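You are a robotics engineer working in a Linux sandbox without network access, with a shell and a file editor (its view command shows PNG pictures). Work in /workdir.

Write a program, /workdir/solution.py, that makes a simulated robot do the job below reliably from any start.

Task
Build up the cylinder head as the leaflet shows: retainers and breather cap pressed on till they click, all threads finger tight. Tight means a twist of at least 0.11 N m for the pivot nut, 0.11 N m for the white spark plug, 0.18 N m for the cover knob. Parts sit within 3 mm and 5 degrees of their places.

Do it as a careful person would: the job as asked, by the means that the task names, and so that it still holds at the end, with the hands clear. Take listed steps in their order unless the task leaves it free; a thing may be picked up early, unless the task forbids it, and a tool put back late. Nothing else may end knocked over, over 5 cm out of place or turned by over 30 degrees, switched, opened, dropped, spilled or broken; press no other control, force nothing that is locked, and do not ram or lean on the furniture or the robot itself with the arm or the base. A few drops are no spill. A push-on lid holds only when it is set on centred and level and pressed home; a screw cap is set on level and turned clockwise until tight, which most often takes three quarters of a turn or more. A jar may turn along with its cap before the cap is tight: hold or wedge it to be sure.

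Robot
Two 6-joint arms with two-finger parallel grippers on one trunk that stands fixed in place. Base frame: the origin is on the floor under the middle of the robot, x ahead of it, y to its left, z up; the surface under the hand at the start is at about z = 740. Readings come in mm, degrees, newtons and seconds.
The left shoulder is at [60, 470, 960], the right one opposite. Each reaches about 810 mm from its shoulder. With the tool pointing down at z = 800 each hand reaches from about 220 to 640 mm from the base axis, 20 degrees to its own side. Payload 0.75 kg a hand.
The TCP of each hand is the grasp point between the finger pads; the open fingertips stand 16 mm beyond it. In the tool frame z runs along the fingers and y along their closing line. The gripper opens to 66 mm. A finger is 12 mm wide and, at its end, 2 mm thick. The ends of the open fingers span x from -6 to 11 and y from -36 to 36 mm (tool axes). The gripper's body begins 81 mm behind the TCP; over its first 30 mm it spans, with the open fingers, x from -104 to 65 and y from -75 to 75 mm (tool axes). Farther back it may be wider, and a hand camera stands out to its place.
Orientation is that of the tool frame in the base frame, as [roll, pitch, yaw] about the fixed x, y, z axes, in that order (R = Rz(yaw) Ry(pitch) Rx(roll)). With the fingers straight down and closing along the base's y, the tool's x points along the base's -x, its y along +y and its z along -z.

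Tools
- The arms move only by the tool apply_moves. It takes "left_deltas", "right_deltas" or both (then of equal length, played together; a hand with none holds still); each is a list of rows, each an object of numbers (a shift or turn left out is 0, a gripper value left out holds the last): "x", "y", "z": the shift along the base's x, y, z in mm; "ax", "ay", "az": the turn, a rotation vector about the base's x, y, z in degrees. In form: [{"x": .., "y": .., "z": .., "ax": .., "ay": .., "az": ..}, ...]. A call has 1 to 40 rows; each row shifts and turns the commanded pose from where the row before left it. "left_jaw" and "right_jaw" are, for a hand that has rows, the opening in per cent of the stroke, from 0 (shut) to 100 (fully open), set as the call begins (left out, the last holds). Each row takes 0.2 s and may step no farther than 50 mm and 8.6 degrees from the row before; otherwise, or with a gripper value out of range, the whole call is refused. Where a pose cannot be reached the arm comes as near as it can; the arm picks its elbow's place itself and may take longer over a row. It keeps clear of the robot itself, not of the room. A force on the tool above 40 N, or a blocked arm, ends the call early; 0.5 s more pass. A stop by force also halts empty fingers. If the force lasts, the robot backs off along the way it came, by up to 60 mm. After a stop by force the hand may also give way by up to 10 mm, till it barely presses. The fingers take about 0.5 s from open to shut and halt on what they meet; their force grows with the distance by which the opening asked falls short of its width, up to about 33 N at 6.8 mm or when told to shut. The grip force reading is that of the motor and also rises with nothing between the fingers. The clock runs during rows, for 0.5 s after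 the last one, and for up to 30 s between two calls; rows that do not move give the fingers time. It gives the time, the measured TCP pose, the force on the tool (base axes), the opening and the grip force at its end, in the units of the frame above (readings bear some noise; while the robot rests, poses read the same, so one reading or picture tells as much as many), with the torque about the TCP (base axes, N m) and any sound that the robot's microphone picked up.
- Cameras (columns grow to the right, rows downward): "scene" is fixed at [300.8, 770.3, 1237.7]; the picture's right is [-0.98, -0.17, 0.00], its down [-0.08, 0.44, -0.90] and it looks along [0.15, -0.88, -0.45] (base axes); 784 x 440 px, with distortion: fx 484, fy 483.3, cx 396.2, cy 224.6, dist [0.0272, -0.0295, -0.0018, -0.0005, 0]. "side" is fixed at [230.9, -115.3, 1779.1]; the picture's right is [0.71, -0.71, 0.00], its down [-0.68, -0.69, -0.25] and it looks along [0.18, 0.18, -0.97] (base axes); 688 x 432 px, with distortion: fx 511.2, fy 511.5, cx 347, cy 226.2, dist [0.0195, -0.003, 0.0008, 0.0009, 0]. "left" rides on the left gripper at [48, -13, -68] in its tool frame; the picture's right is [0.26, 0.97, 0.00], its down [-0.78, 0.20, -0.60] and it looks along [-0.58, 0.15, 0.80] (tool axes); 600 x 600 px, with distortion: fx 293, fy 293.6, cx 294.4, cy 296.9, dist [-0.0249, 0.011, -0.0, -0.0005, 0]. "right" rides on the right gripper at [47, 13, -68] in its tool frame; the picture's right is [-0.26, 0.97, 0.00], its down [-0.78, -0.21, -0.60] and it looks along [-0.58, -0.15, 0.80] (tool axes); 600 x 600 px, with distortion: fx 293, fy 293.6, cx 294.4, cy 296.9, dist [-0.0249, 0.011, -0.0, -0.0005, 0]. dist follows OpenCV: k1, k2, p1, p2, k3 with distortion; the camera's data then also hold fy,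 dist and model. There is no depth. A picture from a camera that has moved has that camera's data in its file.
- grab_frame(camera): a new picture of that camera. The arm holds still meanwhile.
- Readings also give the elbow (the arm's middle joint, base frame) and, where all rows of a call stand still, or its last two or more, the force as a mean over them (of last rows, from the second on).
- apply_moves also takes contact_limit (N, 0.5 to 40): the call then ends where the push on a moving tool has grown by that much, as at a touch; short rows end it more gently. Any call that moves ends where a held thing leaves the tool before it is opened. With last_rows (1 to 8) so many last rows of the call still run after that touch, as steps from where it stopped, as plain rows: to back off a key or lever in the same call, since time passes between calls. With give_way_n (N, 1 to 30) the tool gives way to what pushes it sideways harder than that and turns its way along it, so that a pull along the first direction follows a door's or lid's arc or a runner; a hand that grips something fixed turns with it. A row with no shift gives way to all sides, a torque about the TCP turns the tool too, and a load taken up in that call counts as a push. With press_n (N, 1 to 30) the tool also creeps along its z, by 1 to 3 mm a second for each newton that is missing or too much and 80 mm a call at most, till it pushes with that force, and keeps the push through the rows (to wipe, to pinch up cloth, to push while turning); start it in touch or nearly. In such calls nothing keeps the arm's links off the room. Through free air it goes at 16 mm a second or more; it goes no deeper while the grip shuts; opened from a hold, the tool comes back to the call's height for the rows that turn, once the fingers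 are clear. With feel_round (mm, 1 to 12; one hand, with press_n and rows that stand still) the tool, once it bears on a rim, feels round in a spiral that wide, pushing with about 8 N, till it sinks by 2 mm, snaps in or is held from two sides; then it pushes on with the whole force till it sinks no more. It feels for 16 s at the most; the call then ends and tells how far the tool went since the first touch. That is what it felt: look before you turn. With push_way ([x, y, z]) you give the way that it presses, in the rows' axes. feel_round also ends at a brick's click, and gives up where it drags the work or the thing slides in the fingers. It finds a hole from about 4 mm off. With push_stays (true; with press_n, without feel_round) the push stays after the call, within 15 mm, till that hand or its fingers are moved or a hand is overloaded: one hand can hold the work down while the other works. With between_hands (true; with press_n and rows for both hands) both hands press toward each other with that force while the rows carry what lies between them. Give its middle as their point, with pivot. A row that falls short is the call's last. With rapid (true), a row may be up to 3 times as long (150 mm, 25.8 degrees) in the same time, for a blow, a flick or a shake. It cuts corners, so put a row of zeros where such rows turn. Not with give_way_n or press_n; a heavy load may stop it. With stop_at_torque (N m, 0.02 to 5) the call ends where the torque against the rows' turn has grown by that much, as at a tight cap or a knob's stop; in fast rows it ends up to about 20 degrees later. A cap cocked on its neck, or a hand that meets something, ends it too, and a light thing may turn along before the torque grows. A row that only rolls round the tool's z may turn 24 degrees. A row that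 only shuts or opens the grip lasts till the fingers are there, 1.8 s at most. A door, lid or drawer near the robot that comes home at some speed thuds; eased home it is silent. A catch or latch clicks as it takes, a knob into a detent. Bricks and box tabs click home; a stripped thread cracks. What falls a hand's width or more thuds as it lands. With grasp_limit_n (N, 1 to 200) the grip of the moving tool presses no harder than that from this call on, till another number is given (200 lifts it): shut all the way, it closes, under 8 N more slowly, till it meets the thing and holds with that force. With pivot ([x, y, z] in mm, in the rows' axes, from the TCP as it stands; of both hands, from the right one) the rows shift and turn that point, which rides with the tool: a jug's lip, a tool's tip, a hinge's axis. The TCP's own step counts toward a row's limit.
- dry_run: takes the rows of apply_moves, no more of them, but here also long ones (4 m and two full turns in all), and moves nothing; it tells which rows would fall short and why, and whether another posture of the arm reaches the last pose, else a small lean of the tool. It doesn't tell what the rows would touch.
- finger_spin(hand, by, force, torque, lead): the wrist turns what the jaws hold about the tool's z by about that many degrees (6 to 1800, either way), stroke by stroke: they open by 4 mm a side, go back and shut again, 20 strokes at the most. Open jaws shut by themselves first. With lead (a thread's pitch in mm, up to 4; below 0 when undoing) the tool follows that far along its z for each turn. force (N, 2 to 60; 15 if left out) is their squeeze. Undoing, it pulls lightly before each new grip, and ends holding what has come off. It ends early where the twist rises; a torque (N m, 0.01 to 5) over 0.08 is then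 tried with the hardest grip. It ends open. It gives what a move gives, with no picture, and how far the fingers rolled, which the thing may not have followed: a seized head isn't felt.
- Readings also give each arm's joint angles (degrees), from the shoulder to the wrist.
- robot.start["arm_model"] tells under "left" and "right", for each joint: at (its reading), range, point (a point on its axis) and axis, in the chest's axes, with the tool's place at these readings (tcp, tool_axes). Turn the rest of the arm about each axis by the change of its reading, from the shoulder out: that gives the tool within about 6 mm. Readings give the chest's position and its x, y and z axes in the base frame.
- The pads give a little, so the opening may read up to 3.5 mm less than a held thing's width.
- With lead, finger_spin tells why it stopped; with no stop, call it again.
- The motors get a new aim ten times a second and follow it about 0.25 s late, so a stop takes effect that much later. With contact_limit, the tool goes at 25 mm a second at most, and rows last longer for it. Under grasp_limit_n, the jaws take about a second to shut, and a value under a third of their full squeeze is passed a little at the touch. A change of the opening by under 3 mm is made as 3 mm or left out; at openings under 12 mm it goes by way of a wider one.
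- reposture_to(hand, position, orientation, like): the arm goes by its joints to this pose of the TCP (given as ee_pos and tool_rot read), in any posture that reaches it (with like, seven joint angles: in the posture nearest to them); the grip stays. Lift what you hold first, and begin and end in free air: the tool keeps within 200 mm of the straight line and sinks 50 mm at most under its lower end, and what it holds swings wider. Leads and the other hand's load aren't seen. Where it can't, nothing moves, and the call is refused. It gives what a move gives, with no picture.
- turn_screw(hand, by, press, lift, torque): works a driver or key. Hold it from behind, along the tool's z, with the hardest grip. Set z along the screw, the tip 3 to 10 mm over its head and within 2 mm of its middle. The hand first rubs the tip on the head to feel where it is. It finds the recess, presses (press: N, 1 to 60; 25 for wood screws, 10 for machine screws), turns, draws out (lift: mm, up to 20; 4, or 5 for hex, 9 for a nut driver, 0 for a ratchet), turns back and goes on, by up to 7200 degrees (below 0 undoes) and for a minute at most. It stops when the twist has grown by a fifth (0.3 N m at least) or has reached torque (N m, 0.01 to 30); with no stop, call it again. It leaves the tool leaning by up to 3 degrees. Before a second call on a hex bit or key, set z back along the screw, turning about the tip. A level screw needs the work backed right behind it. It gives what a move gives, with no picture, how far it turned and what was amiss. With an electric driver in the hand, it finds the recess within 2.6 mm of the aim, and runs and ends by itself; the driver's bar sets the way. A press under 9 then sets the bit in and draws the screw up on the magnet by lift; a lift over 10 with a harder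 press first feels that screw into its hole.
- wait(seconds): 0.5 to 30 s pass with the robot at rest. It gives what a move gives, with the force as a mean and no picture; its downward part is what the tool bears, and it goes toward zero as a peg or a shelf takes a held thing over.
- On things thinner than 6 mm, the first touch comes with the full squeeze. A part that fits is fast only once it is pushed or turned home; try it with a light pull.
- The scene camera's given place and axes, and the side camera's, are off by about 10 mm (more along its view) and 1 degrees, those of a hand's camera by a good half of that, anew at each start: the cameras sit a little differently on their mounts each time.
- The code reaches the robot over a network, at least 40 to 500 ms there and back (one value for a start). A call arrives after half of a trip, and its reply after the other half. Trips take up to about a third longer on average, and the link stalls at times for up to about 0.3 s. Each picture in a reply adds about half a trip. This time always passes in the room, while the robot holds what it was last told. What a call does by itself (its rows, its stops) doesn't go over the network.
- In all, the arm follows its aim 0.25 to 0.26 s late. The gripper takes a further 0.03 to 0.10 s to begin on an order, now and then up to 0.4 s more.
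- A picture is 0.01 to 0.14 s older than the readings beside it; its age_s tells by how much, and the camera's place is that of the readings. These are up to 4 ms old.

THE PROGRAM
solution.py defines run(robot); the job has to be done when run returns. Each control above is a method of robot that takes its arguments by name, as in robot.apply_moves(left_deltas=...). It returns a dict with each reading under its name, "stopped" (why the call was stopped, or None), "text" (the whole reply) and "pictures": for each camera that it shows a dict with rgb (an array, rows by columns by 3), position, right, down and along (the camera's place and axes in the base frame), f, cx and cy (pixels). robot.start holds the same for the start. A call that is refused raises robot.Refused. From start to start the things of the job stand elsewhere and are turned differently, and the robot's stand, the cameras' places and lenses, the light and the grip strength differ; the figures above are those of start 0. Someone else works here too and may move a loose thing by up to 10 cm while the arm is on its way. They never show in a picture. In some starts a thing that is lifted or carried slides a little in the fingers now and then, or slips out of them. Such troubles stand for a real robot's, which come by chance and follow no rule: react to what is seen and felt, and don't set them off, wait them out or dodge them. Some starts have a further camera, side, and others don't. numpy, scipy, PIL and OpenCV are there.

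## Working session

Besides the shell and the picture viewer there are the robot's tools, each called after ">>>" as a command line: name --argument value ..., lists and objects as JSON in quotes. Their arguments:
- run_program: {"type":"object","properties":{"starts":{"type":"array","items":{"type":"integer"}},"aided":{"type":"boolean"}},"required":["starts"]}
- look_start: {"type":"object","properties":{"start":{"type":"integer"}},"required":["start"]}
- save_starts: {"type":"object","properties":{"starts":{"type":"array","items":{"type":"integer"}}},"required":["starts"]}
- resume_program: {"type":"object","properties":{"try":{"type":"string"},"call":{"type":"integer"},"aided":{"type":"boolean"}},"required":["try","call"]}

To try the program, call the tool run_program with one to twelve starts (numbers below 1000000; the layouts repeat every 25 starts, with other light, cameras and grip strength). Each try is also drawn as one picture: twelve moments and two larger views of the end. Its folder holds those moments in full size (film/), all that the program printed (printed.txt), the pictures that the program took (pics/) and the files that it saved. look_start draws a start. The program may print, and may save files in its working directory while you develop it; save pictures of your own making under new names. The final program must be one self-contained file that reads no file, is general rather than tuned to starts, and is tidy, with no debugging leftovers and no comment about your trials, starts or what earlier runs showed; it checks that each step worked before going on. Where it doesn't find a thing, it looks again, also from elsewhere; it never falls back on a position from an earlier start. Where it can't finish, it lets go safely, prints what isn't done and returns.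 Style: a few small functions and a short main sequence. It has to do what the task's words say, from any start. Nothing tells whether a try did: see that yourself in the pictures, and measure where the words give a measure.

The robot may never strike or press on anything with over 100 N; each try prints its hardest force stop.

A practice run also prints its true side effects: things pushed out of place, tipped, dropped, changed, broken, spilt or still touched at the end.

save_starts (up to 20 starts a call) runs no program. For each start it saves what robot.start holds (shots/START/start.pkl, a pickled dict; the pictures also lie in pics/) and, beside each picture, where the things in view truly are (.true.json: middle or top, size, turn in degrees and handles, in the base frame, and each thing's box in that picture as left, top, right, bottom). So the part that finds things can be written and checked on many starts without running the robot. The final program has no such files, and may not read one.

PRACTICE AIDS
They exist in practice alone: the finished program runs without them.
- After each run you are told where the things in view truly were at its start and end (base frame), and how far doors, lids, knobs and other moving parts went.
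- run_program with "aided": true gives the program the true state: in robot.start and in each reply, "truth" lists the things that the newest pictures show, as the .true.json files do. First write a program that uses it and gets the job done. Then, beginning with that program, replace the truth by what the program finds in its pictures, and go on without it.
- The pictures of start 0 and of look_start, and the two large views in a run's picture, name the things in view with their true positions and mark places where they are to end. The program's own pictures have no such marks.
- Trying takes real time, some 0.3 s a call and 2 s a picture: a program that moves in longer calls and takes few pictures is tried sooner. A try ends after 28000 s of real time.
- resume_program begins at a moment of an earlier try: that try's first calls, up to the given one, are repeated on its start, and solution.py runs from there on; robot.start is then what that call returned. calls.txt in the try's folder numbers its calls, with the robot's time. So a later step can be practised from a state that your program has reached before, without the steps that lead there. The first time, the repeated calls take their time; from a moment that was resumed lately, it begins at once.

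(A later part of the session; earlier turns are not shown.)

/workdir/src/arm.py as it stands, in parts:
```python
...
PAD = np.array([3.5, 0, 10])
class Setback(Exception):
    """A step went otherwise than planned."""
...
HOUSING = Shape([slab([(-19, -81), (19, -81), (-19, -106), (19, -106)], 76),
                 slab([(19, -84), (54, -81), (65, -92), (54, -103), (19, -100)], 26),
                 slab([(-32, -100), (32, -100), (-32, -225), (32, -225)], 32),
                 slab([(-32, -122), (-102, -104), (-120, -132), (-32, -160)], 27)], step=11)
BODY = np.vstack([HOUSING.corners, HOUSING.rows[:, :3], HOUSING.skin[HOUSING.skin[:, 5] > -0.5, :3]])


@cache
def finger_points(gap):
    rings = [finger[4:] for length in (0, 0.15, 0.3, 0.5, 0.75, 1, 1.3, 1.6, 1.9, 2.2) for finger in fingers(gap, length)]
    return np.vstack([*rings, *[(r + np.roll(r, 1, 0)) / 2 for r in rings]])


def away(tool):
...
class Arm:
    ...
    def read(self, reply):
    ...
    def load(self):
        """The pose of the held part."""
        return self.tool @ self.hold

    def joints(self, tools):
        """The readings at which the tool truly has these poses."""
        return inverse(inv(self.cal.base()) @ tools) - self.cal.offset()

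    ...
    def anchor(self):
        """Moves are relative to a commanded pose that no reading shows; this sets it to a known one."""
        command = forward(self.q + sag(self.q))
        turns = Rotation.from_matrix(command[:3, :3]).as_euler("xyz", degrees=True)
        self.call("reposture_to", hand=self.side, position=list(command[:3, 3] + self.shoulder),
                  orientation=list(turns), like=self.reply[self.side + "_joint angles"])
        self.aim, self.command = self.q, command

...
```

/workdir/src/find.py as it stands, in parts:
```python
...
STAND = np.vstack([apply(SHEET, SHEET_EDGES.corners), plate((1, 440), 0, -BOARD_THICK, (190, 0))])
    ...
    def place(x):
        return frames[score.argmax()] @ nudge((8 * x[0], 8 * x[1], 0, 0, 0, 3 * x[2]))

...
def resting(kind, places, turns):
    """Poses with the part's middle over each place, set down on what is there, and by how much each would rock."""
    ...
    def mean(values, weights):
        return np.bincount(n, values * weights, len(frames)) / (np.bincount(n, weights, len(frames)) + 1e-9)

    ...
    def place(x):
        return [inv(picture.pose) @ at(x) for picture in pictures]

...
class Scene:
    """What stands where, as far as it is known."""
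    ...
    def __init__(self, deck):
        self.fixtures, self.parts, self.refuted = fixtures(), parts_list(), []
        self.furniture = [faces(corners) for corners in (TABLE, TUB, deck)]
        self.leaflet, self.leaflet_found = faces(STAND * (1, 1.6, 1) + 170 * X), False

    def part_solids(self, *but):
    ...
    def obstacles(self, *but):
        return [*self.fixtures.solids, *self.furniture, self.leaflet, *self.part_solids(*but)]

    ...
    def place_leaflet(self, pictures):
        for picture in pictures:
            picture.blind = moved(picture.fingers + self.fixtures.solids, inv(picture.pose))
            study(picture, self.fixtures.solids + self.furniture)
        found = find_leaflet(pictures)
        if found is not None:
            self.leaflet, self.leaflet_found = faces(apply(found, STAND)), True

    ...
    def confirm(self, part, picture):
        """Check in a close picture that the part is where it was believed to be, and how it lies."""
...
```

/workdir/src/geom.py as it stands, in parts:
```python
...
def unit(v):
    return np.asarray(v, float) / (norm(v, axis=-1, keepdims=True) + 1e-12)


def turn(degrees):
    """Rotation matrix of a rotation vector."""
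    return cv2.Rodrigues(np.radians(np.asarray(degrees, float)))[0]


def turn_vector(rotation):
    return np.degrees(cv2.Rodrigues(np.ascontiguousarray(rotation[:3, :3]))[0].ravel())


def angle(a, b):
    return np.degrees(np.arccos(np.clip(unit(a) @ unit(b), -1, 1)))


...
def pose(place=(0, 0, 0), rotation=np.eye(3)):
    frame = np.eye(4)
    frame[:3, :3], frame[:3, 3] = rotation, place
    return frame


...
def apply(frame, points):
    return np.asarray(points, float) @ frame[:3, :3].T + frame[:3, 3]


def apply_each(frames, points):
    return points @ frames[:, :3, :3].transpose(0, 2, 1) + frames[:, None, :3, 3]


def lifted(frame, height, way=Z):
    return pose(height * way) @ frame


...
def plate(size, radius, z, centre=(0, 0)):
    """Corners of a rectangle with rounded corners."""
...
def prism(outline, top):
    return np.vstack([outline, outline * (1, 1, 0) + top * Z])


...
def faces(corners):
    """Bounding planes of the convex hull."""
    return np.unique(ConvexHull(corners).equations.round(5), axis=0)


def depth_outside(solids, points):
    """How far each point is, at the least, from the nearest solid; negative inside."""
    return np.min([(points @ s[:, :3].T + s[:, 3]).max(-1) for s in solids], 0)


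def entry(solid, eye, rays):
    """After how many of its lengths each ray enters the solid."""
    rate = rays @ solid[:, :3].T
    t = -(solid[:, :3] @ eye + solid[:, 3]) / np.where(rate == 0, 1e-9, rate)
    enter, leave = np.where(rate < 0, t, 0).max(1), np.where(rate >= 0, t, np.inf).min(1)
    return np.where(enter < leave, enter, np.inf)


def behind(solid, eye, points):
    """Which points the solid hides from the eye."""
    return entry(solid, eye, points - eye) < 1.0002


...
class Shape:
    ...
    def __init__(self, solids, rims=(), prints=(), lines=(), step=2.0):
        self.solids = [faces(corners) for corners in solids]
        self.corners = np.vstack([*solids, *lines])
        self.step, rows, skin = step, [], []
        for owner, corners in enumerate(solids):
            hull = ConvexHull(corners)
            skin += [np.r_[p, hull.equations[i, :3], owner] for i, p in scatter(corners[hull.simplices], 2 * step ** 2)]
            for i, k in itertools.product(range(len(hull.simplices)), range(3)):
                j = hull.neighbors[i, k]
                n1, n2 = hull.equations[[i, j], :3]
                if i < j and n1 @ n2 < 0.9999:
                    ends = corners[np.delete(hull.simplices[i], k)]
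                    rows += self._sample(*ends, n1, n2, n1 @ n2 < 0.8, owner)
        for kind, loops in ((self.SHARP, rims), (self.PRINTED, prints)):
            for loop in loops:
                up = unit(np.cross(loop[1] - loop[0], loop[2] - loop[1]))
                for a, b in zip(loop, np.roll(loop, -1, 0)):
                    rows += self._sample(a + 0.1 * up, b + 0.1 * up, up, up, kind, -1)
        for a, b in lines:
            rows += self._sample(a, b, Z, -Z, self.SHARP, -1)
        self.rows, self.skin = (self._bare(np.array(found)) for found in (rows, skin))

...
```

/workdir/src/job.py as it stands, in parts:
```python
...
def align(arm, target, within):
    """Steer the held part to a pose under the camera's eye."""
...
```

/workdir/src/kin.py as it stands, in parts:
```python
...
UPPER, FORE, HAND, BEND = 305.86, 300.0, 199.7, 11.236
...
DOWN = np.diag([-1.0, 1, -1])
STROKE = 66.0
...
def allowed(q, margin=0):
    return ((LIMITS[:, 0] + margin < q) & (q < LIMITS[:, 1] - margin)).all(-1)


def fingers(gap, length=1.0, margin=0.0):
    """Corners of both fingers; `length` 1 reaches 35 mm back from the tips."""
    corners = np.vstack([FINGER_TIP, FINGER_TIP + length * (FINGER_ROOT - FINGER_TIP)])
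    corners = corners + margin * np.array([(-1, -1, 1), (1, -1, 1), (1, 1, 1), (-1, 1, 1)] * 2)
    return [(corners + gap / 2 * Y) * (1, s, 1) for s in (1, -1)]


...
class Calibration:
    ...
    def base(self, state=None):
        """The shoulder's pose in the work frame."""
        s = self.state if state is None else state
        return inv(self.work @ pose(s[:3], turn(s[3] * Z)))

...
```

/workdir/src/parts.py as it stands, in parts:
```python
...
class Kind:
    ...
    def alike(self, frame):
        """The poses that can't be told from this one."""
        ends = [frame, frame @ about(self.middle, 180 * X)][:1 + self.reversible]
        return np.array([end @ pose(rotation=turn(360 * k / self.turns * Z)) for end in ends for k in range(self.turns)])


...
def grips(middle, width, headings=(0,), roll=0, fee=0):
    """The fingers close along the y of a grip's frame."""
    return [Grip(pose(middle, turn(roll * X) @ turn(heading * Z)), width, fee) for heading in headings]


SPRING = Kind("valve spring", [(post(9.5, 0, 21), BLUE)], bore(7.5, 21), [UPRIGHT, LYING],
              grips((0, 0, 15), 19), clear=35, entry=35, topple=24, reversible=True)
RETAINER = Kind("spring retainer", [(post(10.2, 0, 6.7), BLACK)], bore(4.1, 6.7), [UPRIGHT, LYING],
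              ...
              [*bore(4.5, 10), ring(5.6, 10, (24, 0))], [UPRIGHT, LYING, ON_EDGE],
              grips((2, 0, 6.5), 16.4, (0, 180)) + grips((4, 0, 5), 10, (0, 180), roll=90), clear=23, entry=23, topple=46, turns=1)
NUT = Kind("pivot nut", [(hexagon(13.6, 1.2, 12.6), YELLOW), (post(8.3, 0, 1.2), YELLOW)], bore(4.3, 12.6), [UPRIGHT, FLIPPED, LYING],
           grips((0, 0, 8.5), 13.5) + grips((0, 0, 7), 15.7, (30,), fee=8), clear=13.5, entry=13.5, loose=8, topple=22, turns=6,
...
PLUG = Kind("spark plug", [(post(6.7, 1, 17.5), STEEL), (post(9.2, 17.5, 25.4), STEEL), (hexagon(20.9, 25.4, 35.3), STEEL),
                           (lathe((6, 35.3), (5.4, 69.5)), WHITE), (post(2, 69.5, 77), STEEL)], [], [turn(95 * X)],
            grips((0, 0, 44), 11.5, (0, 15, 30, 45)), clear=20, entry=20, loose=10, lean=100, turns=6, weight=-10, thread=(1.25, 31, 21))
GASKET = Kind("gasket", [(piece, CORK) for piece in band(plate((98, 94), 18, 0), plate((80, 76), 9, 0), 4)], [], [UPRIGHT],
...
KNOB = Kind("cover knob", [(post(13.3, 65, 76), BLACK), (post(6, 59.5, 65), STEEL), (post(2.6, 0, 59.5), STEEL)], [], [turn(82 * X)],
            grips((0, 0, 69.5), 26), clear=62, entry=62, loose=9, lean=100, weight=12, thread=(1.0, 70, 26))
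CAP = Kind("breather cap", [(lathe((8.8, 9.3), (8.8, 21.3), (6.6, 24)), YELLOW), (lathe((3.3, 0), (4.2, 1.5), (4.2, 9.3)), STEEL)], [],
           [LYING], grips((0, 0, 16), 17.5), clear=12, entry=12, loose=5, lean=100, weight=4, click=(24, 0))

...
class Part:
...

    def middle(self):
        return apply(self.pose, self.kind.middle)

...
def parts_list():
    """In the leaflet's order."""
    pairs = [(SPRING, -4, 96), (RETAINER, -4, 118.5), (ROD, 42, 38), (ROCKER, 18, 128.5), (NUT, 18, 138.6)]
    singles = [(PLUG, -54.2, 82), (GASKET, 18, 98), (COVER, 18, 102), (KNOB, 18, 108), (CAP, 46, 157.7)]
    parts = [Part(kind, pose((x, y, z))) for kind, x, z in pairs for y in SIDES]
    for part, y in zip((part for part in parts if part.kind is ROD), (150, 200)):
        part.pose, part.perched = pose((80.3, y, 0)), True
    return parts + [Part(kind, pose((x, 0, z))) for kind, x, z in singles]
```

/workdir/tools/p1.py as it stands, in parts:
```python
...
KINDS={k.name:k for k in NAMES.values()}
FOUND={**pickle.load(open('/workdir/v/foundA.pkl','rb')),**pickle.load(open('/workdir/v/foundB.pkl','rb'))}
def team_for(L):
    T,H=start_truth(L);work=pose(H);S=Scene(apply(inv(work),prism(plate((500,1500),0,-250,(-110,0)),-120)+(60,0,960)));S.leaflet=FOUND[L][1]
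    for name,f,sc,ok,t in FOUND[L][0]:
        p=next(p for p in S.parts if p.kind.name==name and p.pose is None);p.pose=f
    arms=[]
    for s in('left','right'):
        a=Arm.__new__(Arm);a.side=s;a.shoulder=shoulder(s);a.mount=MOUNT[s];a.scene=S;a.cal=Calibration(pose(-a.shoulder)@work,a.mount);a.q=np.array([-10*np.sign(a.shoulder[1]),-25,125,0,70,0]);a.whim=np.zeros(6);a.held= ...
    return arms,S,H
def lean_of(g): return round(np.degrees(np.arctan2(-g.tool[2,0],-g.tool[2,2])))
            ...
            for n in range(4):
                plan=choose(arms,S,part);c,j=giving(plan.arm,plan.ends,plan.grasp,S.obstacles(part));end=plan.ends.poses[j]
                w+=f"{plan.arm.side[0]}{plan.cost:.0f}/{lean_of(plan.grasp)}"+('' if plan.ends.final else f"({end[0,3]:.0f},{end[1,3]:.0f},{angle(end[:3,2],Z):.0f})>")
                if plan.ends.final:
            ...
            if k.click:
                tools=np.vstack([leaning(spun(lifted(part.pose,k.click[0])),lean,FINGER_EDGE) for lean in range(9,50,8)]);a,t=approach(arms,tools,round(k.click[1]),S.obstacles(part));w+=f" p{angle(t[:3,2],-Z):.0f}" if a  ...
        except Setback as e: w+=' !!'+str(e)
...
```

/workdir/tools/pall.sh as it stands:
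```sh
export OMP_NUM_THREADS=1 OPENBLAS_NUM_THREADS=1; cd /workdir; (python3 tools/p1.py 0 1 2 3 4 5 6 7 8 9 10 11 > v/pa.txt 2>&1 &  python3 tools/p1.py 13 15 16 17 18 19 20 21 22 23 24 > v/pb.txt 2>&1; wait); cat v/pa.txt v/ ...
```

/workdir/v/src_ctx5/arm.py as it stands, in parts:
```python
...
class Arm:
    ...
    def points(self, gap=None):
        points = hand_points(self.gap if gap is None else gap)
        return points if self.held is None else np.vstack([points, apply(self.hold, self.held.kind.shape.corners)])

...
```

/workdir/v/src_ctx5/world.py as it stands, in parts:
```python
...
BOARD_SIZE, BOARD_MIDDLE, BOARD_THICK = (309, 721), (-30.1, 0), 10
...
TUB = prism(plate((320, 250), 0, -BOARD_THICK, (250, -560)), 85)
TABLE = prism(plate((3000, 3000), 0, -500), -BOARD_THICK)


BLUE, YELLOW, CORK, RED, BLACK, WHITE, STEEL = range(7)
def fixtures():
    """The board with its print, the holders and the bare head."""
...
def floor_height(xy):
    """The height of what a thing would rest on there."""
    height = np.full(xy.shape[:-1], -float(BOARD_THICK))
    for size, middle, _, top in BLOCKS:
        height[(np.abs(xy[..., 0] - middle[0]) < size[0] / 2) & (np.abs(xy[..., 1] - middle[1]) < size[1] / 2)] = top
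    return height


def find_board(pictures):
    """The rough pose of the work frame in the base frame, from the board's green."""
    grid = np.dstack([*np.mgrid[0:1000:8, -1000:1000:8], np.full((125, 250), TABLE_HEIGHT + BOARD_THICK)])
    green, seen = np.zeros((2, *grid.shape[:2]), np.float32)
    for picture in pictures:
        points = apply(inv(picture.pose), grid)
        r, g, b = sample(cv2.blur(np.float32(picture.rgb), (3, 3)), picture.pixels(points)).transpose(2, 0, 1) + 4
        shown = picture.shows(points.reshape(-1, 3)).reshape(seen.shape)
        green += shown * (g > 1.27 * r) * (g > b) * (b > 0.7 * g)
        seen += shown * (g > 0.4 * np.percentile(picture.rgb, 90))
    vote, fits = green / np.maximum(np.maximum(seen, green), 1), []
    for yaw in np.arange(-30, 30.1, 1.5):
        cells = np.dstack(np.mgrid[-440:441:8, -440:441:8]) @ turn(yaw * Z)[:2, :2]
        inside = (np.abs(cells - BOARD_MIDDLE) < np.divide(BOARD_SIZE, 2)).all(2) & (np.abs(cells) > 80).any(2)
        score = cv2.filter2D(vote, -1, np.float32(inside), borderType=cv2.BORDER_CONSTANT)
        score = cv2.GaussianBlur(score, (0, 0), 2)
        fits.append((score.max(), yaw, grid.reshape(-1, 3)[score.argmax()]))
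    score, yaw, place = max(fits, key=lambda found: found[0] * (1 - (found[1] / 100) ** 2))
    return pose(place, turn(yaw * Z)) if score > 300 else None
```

View /workdir/v/a.png

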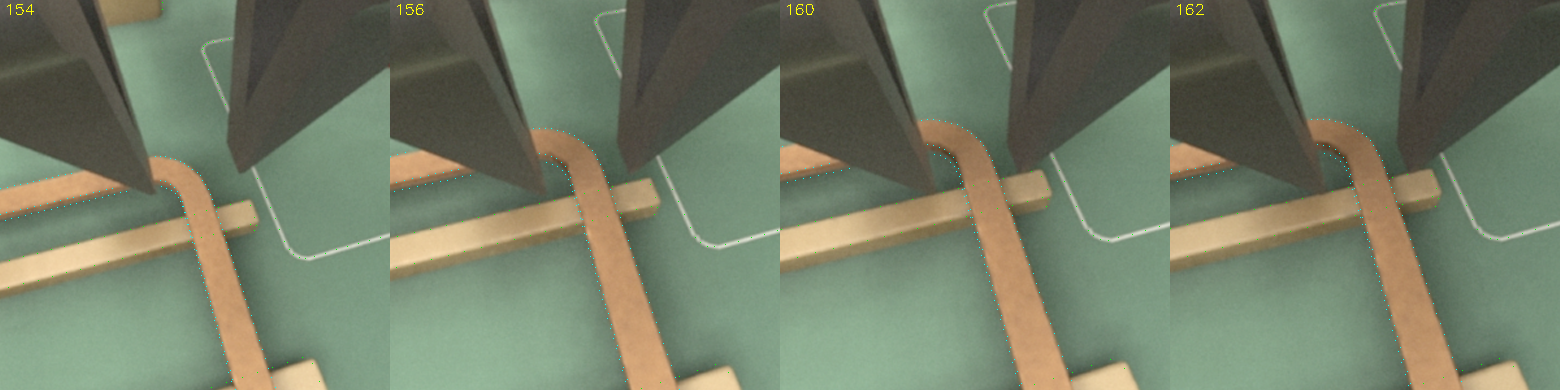

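```bash
cd /workdir
cp -r src v/src_ctx7
python3 - <<'EOF'
import re
def sub(path,a,b,n=1):
    s=open(path).read();assert a in s,(path,a);open(path,'w').write(s.replace(a,b) if n==0 else s.replace(a,b,n))
sub('src/geom.py',"""        self.solids = [faces(corners) for corners in solids]
        self.corners""","""        self.bodies, self.solids = solids, [faces(corners) for corners in solids]
        self.corners""")
sub('src/world.py','''TABLE = prism(plate((3000, 3000), 0, -500), -BOARD_THICK)

''','''TABLE = prism(plate((3000, 3000), 0, -500), -BOARD_THICK)
''')
sub('src/world.py','''def find_board(''','''class Relief:
    """A height map of convex bodies on the table, also widened by several margins."""

    CELL, SIZE, MARGINS = 1.5, np.array([640, 1000]), np.float32([-1.5, 0, 1.5, 3, 4.5, 7.5, 12, 24])

    def __init__(self, bodies):
        top, sky = np.full(self.SIZE, -BOARD_THICK, np.float32), 1e6 * Z
        for corners in bodies:
            window = tuple(slice(low, high + 1) for low, high in zip(self.cells(corners.min(0)), self.cells(corners.max(0))))
            xy = (np.mgrid[window].reshape(2, -1).T - self.SIZE / 2) * self.CELL
            height = sky[2] * (1 - entry(faces(corners), sky, np.c_[xy, np.zeros(len(xy))] - sky))
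            top[window] = np.maximum(top[window], height.reshape(top[window].shape))
        layers = [cv2.erode(top, None), top]
        for k in range(round(self.MARGINS[-1] / self.CELL)):
            layers.append(cv2.dilate(layers[-1], cv2.getStructuringElement((cv2.MORPH_RECT, cv2.MORPH_CROSS)[k % 2], (3, 3))))
        self.tops = np.array([layers[round(margin / self.CELL) + 1].ravel() for margin in self.MARGINS])

    def cells(self, points):
        return np.rint(points[..., :2] / self.CELL + self.SIZE / 2).astype(int).clip(0, self.SIZE - 1)

    def room(self, points):
        """How far, at the least, each set of points keeps from the bodies; negative where it cuts in."""
        cells = self.cells(points) @ (self.SIZE[1], 1)
        return np.max([np.minimum((points[..., 2] - top[cells]).min(-1), margin) for top, margin in zip(self.tops, self.MARGINS)], 0)


def find_board(''')
sub('src/parts.py','''    def middle(self):
        return apply(self.pose''','''    def bodies(self):
        return [] if self.pose is None else [apply(self.pose, corners) for corners in self.kind.shape.bodies]

    def middle(self):
        return apply(self.pose''')
sub('src/find.py','''        self.furniture = [faces(corners) for corners in (TABLE, TUB, deck)]
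        self.leaflet, self.leaflet_found = faces(STAND * (1, 1.6, 1) + 170 * X), False
''','''        self.deck, self.stand, self.leaflet_found = deck, STAND * (1, 1.6, 1) + 170 * X, False
        self.furniture = [faces(corners) for corners in (TABLE, TUB, deck)]

    @property
    def leaflet(self):
        return faces(self.stand)

    def relief(self, *but):
        bodies = [body for part in self.parts if part not in but for body in part.bodies()]
        return Relief([*self.fixtures.bodies, TUB, self.deck, self.stand, *bodies])
''')
sub('src/find.py',"self.leaflet, self.leaflet_found = faces(apply(found, STAND)), True","self.stand, self.leaflet_found = apply(found, STAND), True")
EOF
python3 - <<'EOF'
import sys; sys.path[:0]=['/workdir/src','/workdir/tools']
from find import *
import pickle,time
from scipy.spatial import HalfspaceIntersection
# convert stored leaflet planes to corners
for n in 'AB':
    F=pickle.load(open(f'/workdir/v/found{n}.pkl','rb'))
    for L in F:
        pl=F[L][1]
        if pl.shape[1]==4:
            g=np.mgrid[150:500:10,-300:300:20,0:100:20].reshape(3,-1).T*1.;c=g[depth_outside([pl],g).argmin()]
            F[L]=(F[L][0],HalfspaceIntersection(pl,c).intersections,*F[L][2:])
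    pickle.dump(F,open(f'/workdir/v/found{n}.pkl','wb'))
S=Scene(prism(plate((500,1500),0,-250,(-110,0)),-120)+(60-455,0,210))
for p in S.parts: p.pose=p.goal
t=time.time();R=S.relief();print(time.time()-t,R.room(np.array([[[0,0,200.]],[[100,0,5]],[[73,0,50]],[[70,0,50]],[[0,0,50]]])))
from arm import *
print(BODY.shape,finger_points(20).shape)
P=np.random.rand(1000,500,3)*200;t=time.time();R.room(P);print(time.time()-t)
EOF
```

```text
0.0985267162322998 [  16.     5.     1.5   -1.5 -117. ]
(502, 3) (160, 3)
0.024636030197143555
```

```bash
cd /workdir; cat > src/plan.py <<'EOF'
from arm import *

# ---------------------------------------------------------------- choosing grips

HOVER, STEEPEST = 50, 56
# The tool's pose in the part's frame as the fingers come, and when they have squared the part up.
Grasp = namedtuple("Grasp", "tool hold width gap fee")
Ends = namedtuple("Ends", "poses fees lift lean final")     # where a part may be let go
Plan = namedtuple("Plan", "cost arm start grasp ends", defaults=(np.inf, None, None, None, None))


def leaning(frame, lean, spot=PAD):
    """The tool pointing down a frame's z, with a spot of it at the origin; a positive lean lowers the camera."""
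    return frame @ pose(rotation=turn(-lean * Y) @ DOWN) @ pose(-spot)


def spun(frame, count=24):
    """A pose turned step by step clockwise round its z."""
    return np.array([frame @ pose(rotation=turn(-360 * k / count * Z)) for k in range(count)])


@cache
def grasps(kind, askew=False):
    """The ways to take a part in which both fingers bite, and touch it only where they should; as one Grasp of arrays."""
    leans = np.array([leaning(np.eye(4), lean, PAD + back * Z) for back in (0, 2.2, 4.5) for lean in range(-180, 180, 9)])
    skews = itertools.product((0, 10, -10, 20, -20), [0], (0, 14, -14, 28, -28)[:5 if kind.turns < 3 else 1])
    found = []
    for skew, grip in itertools.product(list(skews)[:None if askew else 1], kind.grips):
        tools, holds = grip.frame @ pose(rotation=turn(skew)) @ leans, grip.frame @ leans
        pads = [[(x, side * (grip.width / 2 - 3), z) for x in (0, 3.5, 7) for z in (13.8, 11)] for side in (1, -1)]
        bite = np.max([depth_outside(kind.shape.solids, apply_each(tools, np.array(pad))).min(1) for pad in pads], 0)
        room = depth_outside(kind.shape.solids, apply_each(holds, finger_points(grip.width + 3))).min(1)
        for k, opening in itertools.product(np.flatnonzero((bite < 0.3) & (room > -0.8)), (12, 7)):
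            fee = grip.fee + k // 40 + (skew[0] / 4) ** 2 + (skew[2] / 7) ** 2
            found.append((tools[k], holds[k], grip.width, min(grip.width + opening, STROKE), fee))
    return Grasp(*map(np.array, zip(*found)))


def strain(arm, tools, lift=HOVER, lean=STEEPEST):
    """How awkward each pose is for the arm, which must be able to rise from it and may lean that far."""
    costs, tilt = np.full(len(tools), np.inf), angle(tools[:, :3, 2], -Z)
    k = np.flatnonzero((tilt < lean + 0.5) & (norm(tools[:, :3, 3] - HAND * tools[:, :3, 2] - arm.cal.base()[:3, 3], axis=1) < 620))
    if len(k):
        q, high = arm.joints(np.vstack([tools[k], lifted(tools[k], lift)])).reshape(2, -1, 6)
        free = allowed(q, 5) & allowed(high, 3) & (np.abs(q - high).max(1) < 50)
        k, q, elbow = k[free], q[free], np.minimum(q, high + 6)[free, 2]
        overhead = angle(tools[k, :3, :3] @ (PAD - arm.mount[:3, 3]), -Z)
        costs[k] = (np.maximum(50 - elbow, 0) / 12) ** 2 + (q[:, 3] / 70) ** 2 + (26 / q[:, 4]) ** 4 + (q[:, 5] / 130) ** 4
        costs[k] += (tilt[k] / 22) ** 2 + 3 * np.exp(-(overhead / 15) ** 2) + np.abs(q - arm.q).sum(1) / 150 + 6 * np.sin(q @ arm.whim) ** 2
    return costs


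def cramp(relief, tools, gaps):
    """How near the hand comes to things on its way down to each of these poses."""
    shut = finger_points(0)
    points = shut + np.reshape(gaps, (-1, 1, 1)) / 2 * np.outer(np.sign(shut[:, 1] + 0.2 * FINGER_SIDES), Y)
    points, ways = apply_each(tools, points), unit(Z - tools[:, 2, 1:2] * tools[:, :3, 1])[:, None]
    body, touch = relief.room(apply_each(tools, BODY)), relief.room(points)
    finger = np.min([relief.room(points + height * ways) for height in (6, 15, 40)], 0)
    cost = 40 / body.clip(1) ** 1.4 + 8 / finger.clip(0.5) + 20 * (0.4 - touch).clip(0)
    return np.where((body >= 3) & (touch >= -1.5) & (finger >= 0) & (points[..., 2] > floor_height(points)).all(1), cost, np.inf)


def cheapest(arm, relief, tools, gap, fees=0, lift=HOVER, lean=STEEPEST, limit=np.inf):
    """The cost and the number of the best of these poses of the tool, if that is under the limit."""
    costs, best = fees + strain(arm, tools, lift, lean), (limit, None)
    for batch in np.array_split(np.argsort(costs), range(20, len(costs), 200)):
        batch = batch[costs[batch] + 1.5 < best[0]]
        if not len(batch):
            break
        best = min(best, *zip(costs[batch] + cramp(relief, tools[batch], gap), batch), key=lambda found: found[0])
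    return best if best[1] is not None else (np.inf, None)


def giving(arm, relief, ends, hold, width, limit=np.inf):
    return cheapest(arm, relief, ends.poses @ hold, width + 5, ends.fees, ends.lift, ends.lean, limit)


def taking(arm, relief, part, grasp):
    """For each grasp its cost, and the one of the part's like poses in which it goes best."""
    starts = part.kind.alike(part.pose)
    tools = (starts[:, None] @ grasp.tool).reshape(-1, 4, 4)
    costs = strain(arm, tools) + np.tile(grasp.fee, len(starts))
    open_ = np.flatnonzero(costs < np.inf)
    for batch in np.array_split(open_, len(open_) // 300 + 1) if len(open_) else ():
        costs[batch] += cramp(relief, tools[batch], grasp.gap[batch % len(grasp.gap)])
    costs = costs.reshape(len(starts), -1)
    return costs.min(0), starts[costs.argmin(0)]


def goal_ends(part):
    """The poses from which a part settles into its place."""
    kind = part.kind
    seats = spun(part.goal, 24 if kind.turns > 2 else kind.turns)
    poses = np.vstack([lifted(seats, kind.loose + drop) for drop in kind.drops])
    fees = np.repeat(np.subtract(kind.drops, kind.drops[0]), len(seats)) * 2.0
    return Ends(poses, fees, kind.clear + 15 - kind.loose - kind.drops[0], kind.lean, True)


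def free_spots(arms, relief, kind):
    """A few bare spots of the board: those that suit both arms, and those that suit each."""
    spots = np.mgrid[-160:101:10, -335:336:10, 0:1].reshape(3, -1).T * 1.0
    taken = relief.tops[1].reshape(relief.SIZE) > 0.5
    room = cv2.distanceTransform(np.uint8(~taken), cv2.DIST_L2, 5)[tuple(relief.cells(spots).T)] * relief.CELL
    free = (room > kind.breadth / 2 + 20) & (np.abs(spots[:, :2] - BOARD_MIDDLE) < np.divide(BOARD_SIZE, 2) - 15 - kind.size / 6).all(1)
    spots, crowding = spots[free, :2], np.maximum(kind.size / 2 + 35 - room[free], 0)
    reach = [np.abs(norm(spots - arm.cal.base()[:2, 3], axis=1) - 430) + 2 * crowding for arm in arms]
    chosen = []
    for cost, count in zip([np.max(reach, 0), *reach], (4, 6, 8)):
        for spot in spots[np.argsort(cost)]:
            if len(chosen) < count and all(norm(spot - other) > 50 for other in chosen):
                chosen.append(spot)
    return chosen


def aside_ends(arms, scene, part):
    """The poses in which a part may be set aside, each with the cost of bringing it from there to its place."""
    kind, relief, goal = part.kind, scene.relief(part), goal_ends(part)
    rests = [rest for rest in kind.rests if angle(rest[:, 2], Z) < 130 and (rest is kind.rests[0] or angle(part.pose[:3, 2], Z) > 55)]
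    stands = [(spot, turn(yaw * Z), rest) for spot in free_spots(arms, relief, kind) for yaw in range(0, 360, 30) for rest in rests]
    stands = [(spot, yaw, rest) for spot, yaw, rest in stands
              if relief.room(apply_each(lifted(resting(kind, spot[None], (yaw @ rest)[None])[0], 9), kind.hull)) >= 4.5]
    if not stands:
        raise Setback("there is no free spot on the board")
    spots, yaws, rests = map(np.array, zip(*stands))

    def poses(tilt):
        frames = resting(kind, spots, yaws @ turn(tilt * X) @ rests)[0]
        return (frames[:, None] @ kind.alike(np.eye(4))).reshape(-1, 4, 4)

    settled, onward, plain = poses(0), 100 + angle(rests[:, :, 2], Z), grasps(kind)
    for arm, (_, hold, width, gap, fee) in itertools.product(arms, list(zip(*plain))[::2]):
        cost = fee + giving(arm, relief, goal, hold, width)[0]
        if cost < np.inf:
            tools = settled @ hold
            low = apply_each(tools, np.vstack([finger_points(gap)[:8], HOUSING.corners - 5 * Z]))[..., 2].min(1) < 0.3
            onward = np.minimum(onward, cost + np.where(low, np.inf, strain(arm, tools)).reshape(len(spots), -1).min(1))
    tilts = np.unique(np.array([-1, -0.5, 0, 0.5, 1]) * kind.topple)
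    fees = [np.repeat(onward, len(settled) // len(spots)) + abs(tilt) / 4 for tilt in tilts]
    return Ends(np.vstack([poses(tilt) for tilt in tilts]), np.concatenate(fees) + 14, 45, STEEPEST, False)


def transfer(arms, scene, part, ends, grasp, best=Plan()):
    """The best plan for taking the part to one of the ends."""
    before, after = scene.relief(), scene.relief(part)
    for arm in arms:
        (costs, starts), tried = taking(arm, before, part, grasp), set()
        for k in np.argsort(costs):
            if costs[k] + ends.fees.min() + 1.5 >= best.cost or len(tried) > 150:
                break
            if grasp.hold[k].tobytes() not in tried:
                tried.add(grasp.hold[k].tobytes())
                cost = costs[k] + giving(arm, after, ends, grasp.hold[k], grasp.width[k], best.cost - costs[k])[0]
                best = Plan(cost, arm, starts[k], Grasp(*[column[k] for column in grasp]), ends) if cost < best.cost else best
    return best


def choose(arms, scene, part):
    """Straight to its place if that goes well, or else by way of a spot on the board."""
    plan = transfer(arms, scene, part, goal_ends(part), grasps(part.kind))
    if plan.cost > 32:
        plan = transfer(arms, scene, part, goal_ends(part), grasps(part.kind, True), plan)
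        with suppress(Setback):
            plan = transfer(arms, scene, part, aside_ends(arms, scene, part), grasps(part.kind, True), plan)
    if plan.arm is None:
        raise Setback("no hand can take the " + part.kind.name)
    return plan


def approach(arms, relief, tools, gap, fees=0):
    """The better arm for these poses of the tool, and its best one."""
    cost, k, arm = min(((*cheapest(arm, relief, tools, gap, fees, lift=40), arm) for arm in arms), key=lambda found: found[0])
    return (arm, tools[k]) if cost < np.inf else (None, None)


def vantage(arms, scene, point, distance):
    """An arm and a pose from which its camera has a good view of a point, past the fingers."""
    spot = apply(arms[0].mount, distance * unit((0, -0.36, 1))) * (1, 0, 1)
    tools = np.vstack([leaning(spun(pose(point), 18), lean, spot) for lean in (0, 12, 24, 36)])
    eyes = apply_each(tools, arms[0].mount[None, :3, 3])[:, 0]
    hidden = np.any([behind(solid, point + 12 * Z, eyes) for solid in scene.obstacles()], 0)
    return approach(arms, scene.relief(), tools, STROKE, 20 * hidden)


def stroke(arms, scene, part):
    """An arm, and poses of its tool in the part's frame that turn it clockwise as far as goes well."""
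    (_, height, width), relief, options = part.kind.thread, scene.relief(part), [(np.inf, None, None)]
    for arm, lean in itertools.product(arms, range(0, 37, 6)):
        tools = leaning(spun(pose(height * Z)), lean)
        placed = pose(part.goal[:3, 3], part.pose[:3, :3]) @ tools
        costs, q = strain(arm, placed, 40) + cramp(relief, placed, 1.16 * width + 7) + lean / 6, arm.joints(placed)
        for first, count in itertools.product(range(24), (4, 8, 12, 16)):
            span = (first + np.arange(count + 1)) % 24
            if np.abs(np.diff(q[span], axis=0)).max() < 40:
                options.append((costs[span].mean() + 40 / count, arm, tools[span]))
    cost, arm, tools = min(options, key=lambda option: option[0])
    if arm is None:
        raise Setback("no hand can turn the " + part.kind.name)
    return arm, tools
EOF
python3 - <<'EOF'
def sub(path,a,b,n=1):
    s=open(path).read();assert a in s,(path,a);open(path,'w').write(s.replace(a,b) if n==0 else s.replace(a,b,n))
sub('src/arm.py','''@cache
def finger_points(gap):
    rings = [finger[4:] for length in (0, 0.15, 0.3, 0.5, 0.75, 1, 1.3, 1.6, 1.9, 2.2) for finger in fingers(gap, length)]
    return np.vstack([*rings, *[(r + np.roll(r, 1, 0)) / 2 for r in rings]])
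''','''FINGER_RINGS = np.array([fingers(0, length)[0][4:] for length in (0, 0.15, 0.3, 0.5, 0.75, 1, 1.3, 1.6, 1.9, 2.2)])
FINGER = np.vstack([*FINGER_RINGS, *(FINGER_RINGS + np.roll(FINGER_RINGS, 1, 1)) / 2])


def finger_points(gap):
    """Points all over both fingers, tips first, for one gap or for each of several."""
    one = FINGER + np.multiply.outer(gap, [Y / 2])
    return np.stack([one, one * (1, -1, 1)], -2).reshape(*np.shape(gap), -1, 3)
''')
sub('src/arm.py','''HOUSING.skin[:, 5] > -0.5, :3]])

''','''HOUSING.skin[:, 5] > -0.5, :3]])''')
sub('src/arm.py','27)], step=11)','27)], step=9)')
sub('src/plan.py','''    shut = finger_points(0)
    points = shut + np.reshape(gaps, (-1, 1, 1)) / 2 * np.outer(np.sign(shut[:, 1] + 0.2 * FINGER_SIDES), Y)
    points, ways = apply_each(tools, points), unit''','''    points, ways = apply_each(tools, finger_points(gaps)), unit''')
sub('src/parts.py','''grips((0, 0, 15), 19), clear''','''grips((0, 0, 15), 19) + grips((0, 0, 10.5), 21, roll=90, fee=12), clear''')
sub('src/parts.py','''grips((2, 0, 6.5), 16.4, (0, 180)) + grips((4, 0, 5), 10, (0, 180), roll=90), clear=23''','''grips((2, 0, 6.5), 16.4, (0, 180)) + grips((4, 0, 5), 10, (0, 180), roll=90)
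              + grips((-19, 0, 6), 11.4, (0, 180), fee=8) + grips((21, 0, 6), 15.2, (0, 180), fee=8), clear=23''')
sub('src/parts.py','''grips((0, 0, 44), 11.5, (0, 15, 30, 45)), clear''','''grips((0, 0, 44), 11.5, (0, 15, 30, 45)) + grips((0, 0, 60), 11, (0, 15, 30, 45), fee=6) + grips((0, 0, 10), 13.2, (0, 15, 30, 45), fee=6),
            clear''')
sub('src/parts.py','''grips((0, 0, 69.5), 26), clear''','''grips((0, 0, 69.5), 26) + grips((0, 0, 48), 5.2, fee=6), clear''')
sub('src/parts.py','''grips((0, 0, 16), 17.5), clear''','''grips((0, 0, 16), 17.5) + grips((0, 0, 12), 24, roll=90, fee=12), clear''')
sub('src/parts.py','clear=20, entry=20, loose=10,','clear=20, entry=20, loose=3.6,')
sub('src/parts.py','entry=62, loose=9,','entry=62, loose=6,')
sub('src/parts.py','entry=12, loose=5,','entry=12, loose=0.8,')
sub('src/parts.py','(PLUG, -54.2, 82)','(PLUG, -54.2, 81.4)')
sub('src/parts.py','(KNOB, 18, 108)','(KNOB, 18, 110)')
sub('tools/p1.py','S.leaflet=FOUND[L][1]','S.stand=FOUND[L][1]')
sub('tools/p1.py','giving(plan.arm,plan.ends,plan.grasp,S.obstacles(part))','giving(plan.arm,S.relief(part),plan.ends,plan.grasp.hold,plan.grasp.width)')
sub('tools/p1.py','approach(arms,tools,round(k.click[1]),S.obstacles(part))','approach(arms,S.relief(part),tools,k.click[1])')
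sub('tools/p1.py','''{lean_of(plan.grasp)}"+''','''{lean_of(plan.grasp)}"+(f"~{norm(turn_vector(inv(plan.grasp.tool)@plan.grasp.hold)):.0f}" if np.abs(plan.grasp.tool-plan.grasp.hold).max()>.01 else '')+''')
EOF
export OMP_NUM_THREADS=1; python3 - <<'EOF'
import sys; sys.path[:0]=['/workdir/tools']
from p1 import *
for k in KINDS.values():
    t=time.time();print(k.name,len(grasps(k).fee),len(grasps(k,True).fee),round(time.time()-t,2))
print(BODY.shape)
EOF
python3 tools/p1.py 0 & python3 tools/p1.py 4; wait
```

```text
valve spring 480 2400 0.05
spring retainer 238 1062 0.02
push rod 240 1200 0.07
rocker arm 1920 48000 1.11
pivot nut 480 2400 0.04
spark plug 2372 11860 0.51
gasket 2084 48212 6.17
rocker cover 216 5296 0.23
cover knob 410 2050 0.06
breather cap 480 2400 0.06
(680, 3)
4 [ 505. -150.] spr:r7/9 spr:r10/27 ret:r7/9 p9 ret: !!no hand can take the spring retainer rod:r14/36 rod:r24/-54 arm:l43/19~17(-142,105,0)>r8/9 arm:r34/-9(-150,83,0)>r8/0 nut:l25/54 sr120/6 nut:r23/45 sr240/0 plu: !!no hand can take the spark plug gas:r27/-9d16 cov:r10/-9 kno:r41/117(-20,-343,82)>r18/-54 sr120/6 cap:r57/-63(-20,-287,90)>r28/-36 p17 17s
0 [505.   0.] spr:l9/18 spr:r10/18 ret:l10/18 p25 ret: !!no hand can take the spring retainer rod:l16/36 rod:l19/45 arm:l35/0(-98,216,0)>l17/27 arm:l42/0(-140,113,0)>r22/36~14 nut:l11/27 sl60/24 nut:l14/36 sr60/24 plu:r43/108(-19,-251,95)>r20/-54 sr120/24 gas:r36/27d11 cov:r30/-45~14 kno:r17/-54 sr60/36 cap:r50/90(-50,-319,90)>r37/-45 p41 29s
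```

```bash
cd /workdir; sed -i "s/| sed .*/| sed 's\/no hand can take the \/\/g'/" tools/pall.sh; time sh tools/pall.sh
```

```text
0 [505.   0.] spr:l9/18 spr:r10/18 ret:l10/18 p25 ret: !!spring retainer rod:l16/36 rod:l19/45 arm:l35/0(-98,216,0)>l17/27 arm:l42/0(-140,113,0)>r22/36~14 nut:l11/27 sl60/24 nut:l14/36 sr60/24 plu:r43/108(-19,-251,95)>r20/-54 sr120/24 gas:r36/27d11 cov:r30/-45~14 kno:r17/-54 sr60/36 cap:r50/90(-50,-319,90)>r37/-45 p41 33s
1 [ 455. -150.] spr:r7/9 spr:r7/9 ret:l22/45 p9 ret:r8/9 p9 rod:r11/27 rod:r15/36 arm:r13/27 arm: !!rocker arm nut:l19/45 sr240/0 nut:l26/0(-110,145,0)>r6/0 sr240/0 plu:r27/-72 sr240/0 gas:r27/-9d16 cov:r7/0 kno:r14/27 sr240/0 cap:r26/72 p9 9s
2 [ 455. -200.] spr:r7/9 spr:r7/0 ret:r8/-9 p9 ret:r6/0 p9 rod:r9/18 rod:r11/27 arm:r22/18 arm:r12/0 nut:r14/36 sr240/0 nut:l24/0(-110,205,0)>r6/0 sr240/0 plu:r19/-54 sr240/0 gas:r27/-9d16 cov:r6/0 kno:r24/-81 sr240/0 cap: !!breather cap 9s
3 [405. 100.] spr:l7/0 spr:l8/0 ret:l8/0 p9 ret:l8/9 p9 rod:l6/0 rod:l6/0 arm:l8/0 arm:l11/27 nut:l6/0 sl240/0 nut:l6/0 sl240/0 plu:r70/54~20 sl240/0 gas:l30/18d16 cov:r24/0(-140,-65,0)>l7/0 kno:r37/108(-0,-353,82)>r17/45 sl240/0 cap: !!breather cap 14s
4 [ 505. -150.] spr:r7/9 spr:r10/27 ret:r7/9 p9 ret: !!spring retainer rod:r14/36 rod:r24/-54 arm:l43/19~17(-142,105,0)>r8/9 arm:r34/-9(-150,83,0)>r8/0 nut:l25/54 sr120/6 nut:r23/45 sr240/0 plu: !!spark plug gas:r27/-9d16 cov:r10/-9 kno:r41/117(-20,-343,82)>r18/-54 sr120/6 cap:r57/-63(-20,-287,90)>r28/-36 p17 16s
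5 [ 455. -150.] spr:r7/0 spr:r7/9 ret:r6/0 p9 ret:r8/18 p9 rod:r11/27 rod:r15/36 arm:l45/9~10(-92,175,0)>r8/9 arm:r15/0 nut:l20/45 sr240/0 nut:r24/45 sr240/0 plu:r26/81 sr240/0 gas:r27/-9d16 cov:r6/0 kno:r53/-108(49,-262,82)>r18/-54 sr240/0 cap:r85/-54~20(24,-275,90)>r25/72 p9 11s
6 [ 455. -150.] spr:r7/9 spr:r7/0 ret:r7/0 p9 ret: !!spring retainer rod:r11/27 rod:r15/36 arm:r8/0 arm:r22/18~10 nut:l19/45 sr240/0 nut:l24/0(-110,155,0)>r6/0 sr240/0 plu:r18/-54 sr240/0 gas:r27/-9d16 cov:r8/0 kno:r28/90 sr240/0 cap:r27/-63 p9 9s
7 [ 455. -100.] spr:l15/27 spr:r7/0 ret:r11/9 p9 ret:r15/36 p9 rod:r14/36 rod:r25/54 arm:l31/9(-152,105,0)>r8/9 arm:l27/0(-152,95,0)>r8/0 nut:l15/36 sr240/0 nut:l19/45 sr240/0 plu:r33/90 sr240/0 gas:r27/-9d16 cov:r8/9 kno:r18/-54 sr240/0 cap:r29/-72 p17 12s
8 [455. -50.] spr:r9/18 spr:l13/27 ret:r7/9 p17 ret: !!spring retainer rod:l16/36 rod:l19/45 arm:l18/36 arm:l46/54(-152,104,0)>r8/9 nut:l12/27 sr120/18 nut:l14/36 sr120/6 plu:r19/-54 sr240/0 gas:r30/18d16 cov:r10/18 kno:r27/90 sr120/18 cap:r45/90 p25 9s
9 [455. -50.] spr:l15/18 spr:r7/9 ret:r8/9 p17 ret:l14/27 p9 rod:l16/36 rod:l19/45 arm:l17/36 arm:l29/9(-150,103,0)>r8/9 nut:l12/27 sr120/18 nut:l14/36 sr120/6 plu:r28/-45 sr240/0 gas:r30/18d16 cov:r10/18 kno:r17/-45 sr120/18 cap:r30/-81 p25 7s
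10 [455. -50.] spr:r11/27 spr:l17/27 ret:r8/9 p17 ret:l14/27 p9 rod:l16/36 rod:l19/45 arm:r14/18 arm:l28/9(-152,45,0)>r8/9 nut:l12/27 sr120/18 nut:l14/36 sr120/6 plu:r21/-63 sr240/0 gas:r30/18d16 cov:r12/-18 kno: !!cover knob cap:r37/-36 p25 10s
11 [ 405. -200.] spr:r7/0 spr:r8/0 ret:r7/0 p9 ret:r8/0 p9 rod:r7/9 rod:r9/18 arm:r16/0~10 arm:r8/0 nut:r8/18 sr240/0 nut:r24/-45 sr240/0 plu:r26/-72 sr240/0 gas:r28/-9d16 cov:r9/0 kno:r22/-72 sr240/0 cap:r22/-45 p9 7s
13 [455.  50.] spr:l7/9 spr:l8/9 ret:l7/0 p9 ret:l11/9 p17 rod:l9/18 rod:l11/18 arm:l8/9 arm:l11/18 nut:l8/9 sl120/6 nut:l9/18 sl120/18 plu:r41/108(-131,-289,95)>r22/-54 sl240/0 gas:l36/18~10d16 cov:r28/-54~14 kno:l59/-117~10(10,237,82)>l17/45 sl120/18 cap:r36/54 p25 25s
15 [455. -50.] spr:r8/9 spr:r7/9 ret:l11/18 p17 ret:l14/27 p9 rod:l16/36 rod:l19/45 arm:l26/27 arm:l276/153~20(-32,300,136)>l46/-126(-152,50,46)>r46/-117(-4,-252,46)>r45/-117(-4,-252,46)> nut:l11/27 sr120/18 nut:l15/36 sr120/6 plu:r19/-54 sr240/0 gas:r30/18d16 cov:r9/18 kno: !!cover knob cap: !!breather cap 16s
16 [455. -50.] spr:r8/9 spr:r7/9 ret:l11/18 p17 ret: !!spring retainer rod:l16/36 rod:l19/45 arm:l18/36 arm:l61/45~28(-150,47,0)>r12/-9 nut:l11/27 sr120/18 nut:l14/36 sr120/6 plu:r31/-54 sr240/0 gas:r30/18d16 cov:r10/18 kno:r29/-81 sr120/18 cap:r58/27(16,-285,90)>r28/-36 p25 12s
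17 [405. 100.] spr:l7/0 spr:l37/90(75,344,90)>l19/45 ret:l6/0 p9 ret:l8/0 p9 rod:l6/0 rod:l6/0 arm:l8/0 arm:l11/9 nut:l6/0 sl240/0 nut:l6/0 sl240/0 plu:r54/117(21,-291,95)>r23/-63 sl240/0 gas:l30/18d16 cov:r25/0(-140,-65,0)>l7/0 kno:r21/-63 sl240/0 cap:r51/-63~10 p9 17s
18 [455.   0.] spr:l8/9 spr:l10/18 ret:l9/9 p17 ret:l63/-72(3,297,90)>l18/45 p17 rod:l11/27 rod:l15/36 arm:l11/18 arm:l60/27(-142,100,46)>l50/-9(-135,103,46)>r52/18(-15,-257,46)>r49/0(-17,-259,46)> nut:l8/18 sl120/24 nut:l11/27 sr120/24 plu:r26/81 sr180/6 gas:r30/18d16 cov:r16/36 kno: !!cover knob cap:r70/126(-16,-265,90)>r28/-36 p33 16s
19 [ 455. -250.] spr:r7/0 spr:r7/0 ret:r7/9 p9 ret:r6/0 p9 rod:r7/9 rod:r9/18 arm:r11/0 arm: !!rocker arm nut:r10/27 sr240/0 nut:r8/18 sr240/0 plu:r35/99 sr240/0 gas:r27/-9d16 cov:r9/9 kno:r28/81 sr240/0 cap: !!breather cap 10s
20 [ 455. -200.] spr:r7/9 spr:r6/9 ret:r6/0 p9 ret:r7/0 p9 rod:r9/18 rod:r11/27 arm:r17/-9~10 arm:r9/0 nut:l26/18(-110,195,0)>r6/0 sr240/0 nut:r10/27 sr240/0 plu: !!spark plug gas:r27/-9d16 cov:r6/9 kno:r15/-54 sr240/0 cap:r29/-81 p9 10s
21 [ 405. -100.] spr:r8/9 spr:l26/0(-90,135,0)>r7/0 ret:l14/27 p9 ret: !!spring retainer rod:r11/27 rod:r18/45 arm:r13/0 arm:r17/18 nut:l12/27 sr240/0 nut:l14/36 sr240/0 plu:r19/-54 sr240/0 gas:r28/-9d16 cov:r7/0 kno:r22/36 sr240/0 cap:r38/-72 p9 11s
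22 [ 455. -150.] spr:r7/9 spr:r7/9 ret:r11/27 p9 ret:l32/54 p9 rod:r11/27 rod:r15/36 arm:r12/18 arm: !!rocker arm nut:l19/45 sr240/0 nut:r15/36 sr240/0 plu:r48/72~10 sr240/0 gas:r27/-9d16 cov:r8/0 kno:r22/-45 sr240/0 cap:r29/-81 p9 10s
23 [455.  50.] spr:l7/9 spr:l8/9 ret:l7/0 p9 ret:l8/9 p17 rod:l9/18 rod:l11/18 arm:l9/9 arm:l49/-117(13,279,46)>l47/-117(13,279,46)>l47/-117(13,279,46)>l47/-117(13,279,46)> nut:l8/9 sl120/6 nut:l9/18 sl120/18 plu:r41/108(10,-364,95)>r21/-54 sl240/0 gas:l36/18~10d16 cov:r23/-54 kno:r22/63 sl120/18 cap:l34/-45 p25 19s
24 [ 455. -150.] spr:r7/0 spr: !!valve spring ret:r7/9 p9 ret:r9/18 p9 rod:r11/27 rod:r15/36 arm:l32/27(-150,83,0)>r8/0 arm:l27/9(-140,103,0)>r7/0 nut:l20/45 sr240/0 nut:l25/18(-110,145,0)>r6/0 sr240/0 plu:r25/81 sr240/0 gas:r27/-9d16 cov:r9/9 kno:r27/-72 sr240/0 cap:r27/72 p9 10s
real	2m39.957s
user	4m54.802s
sys	0m11.816s
```

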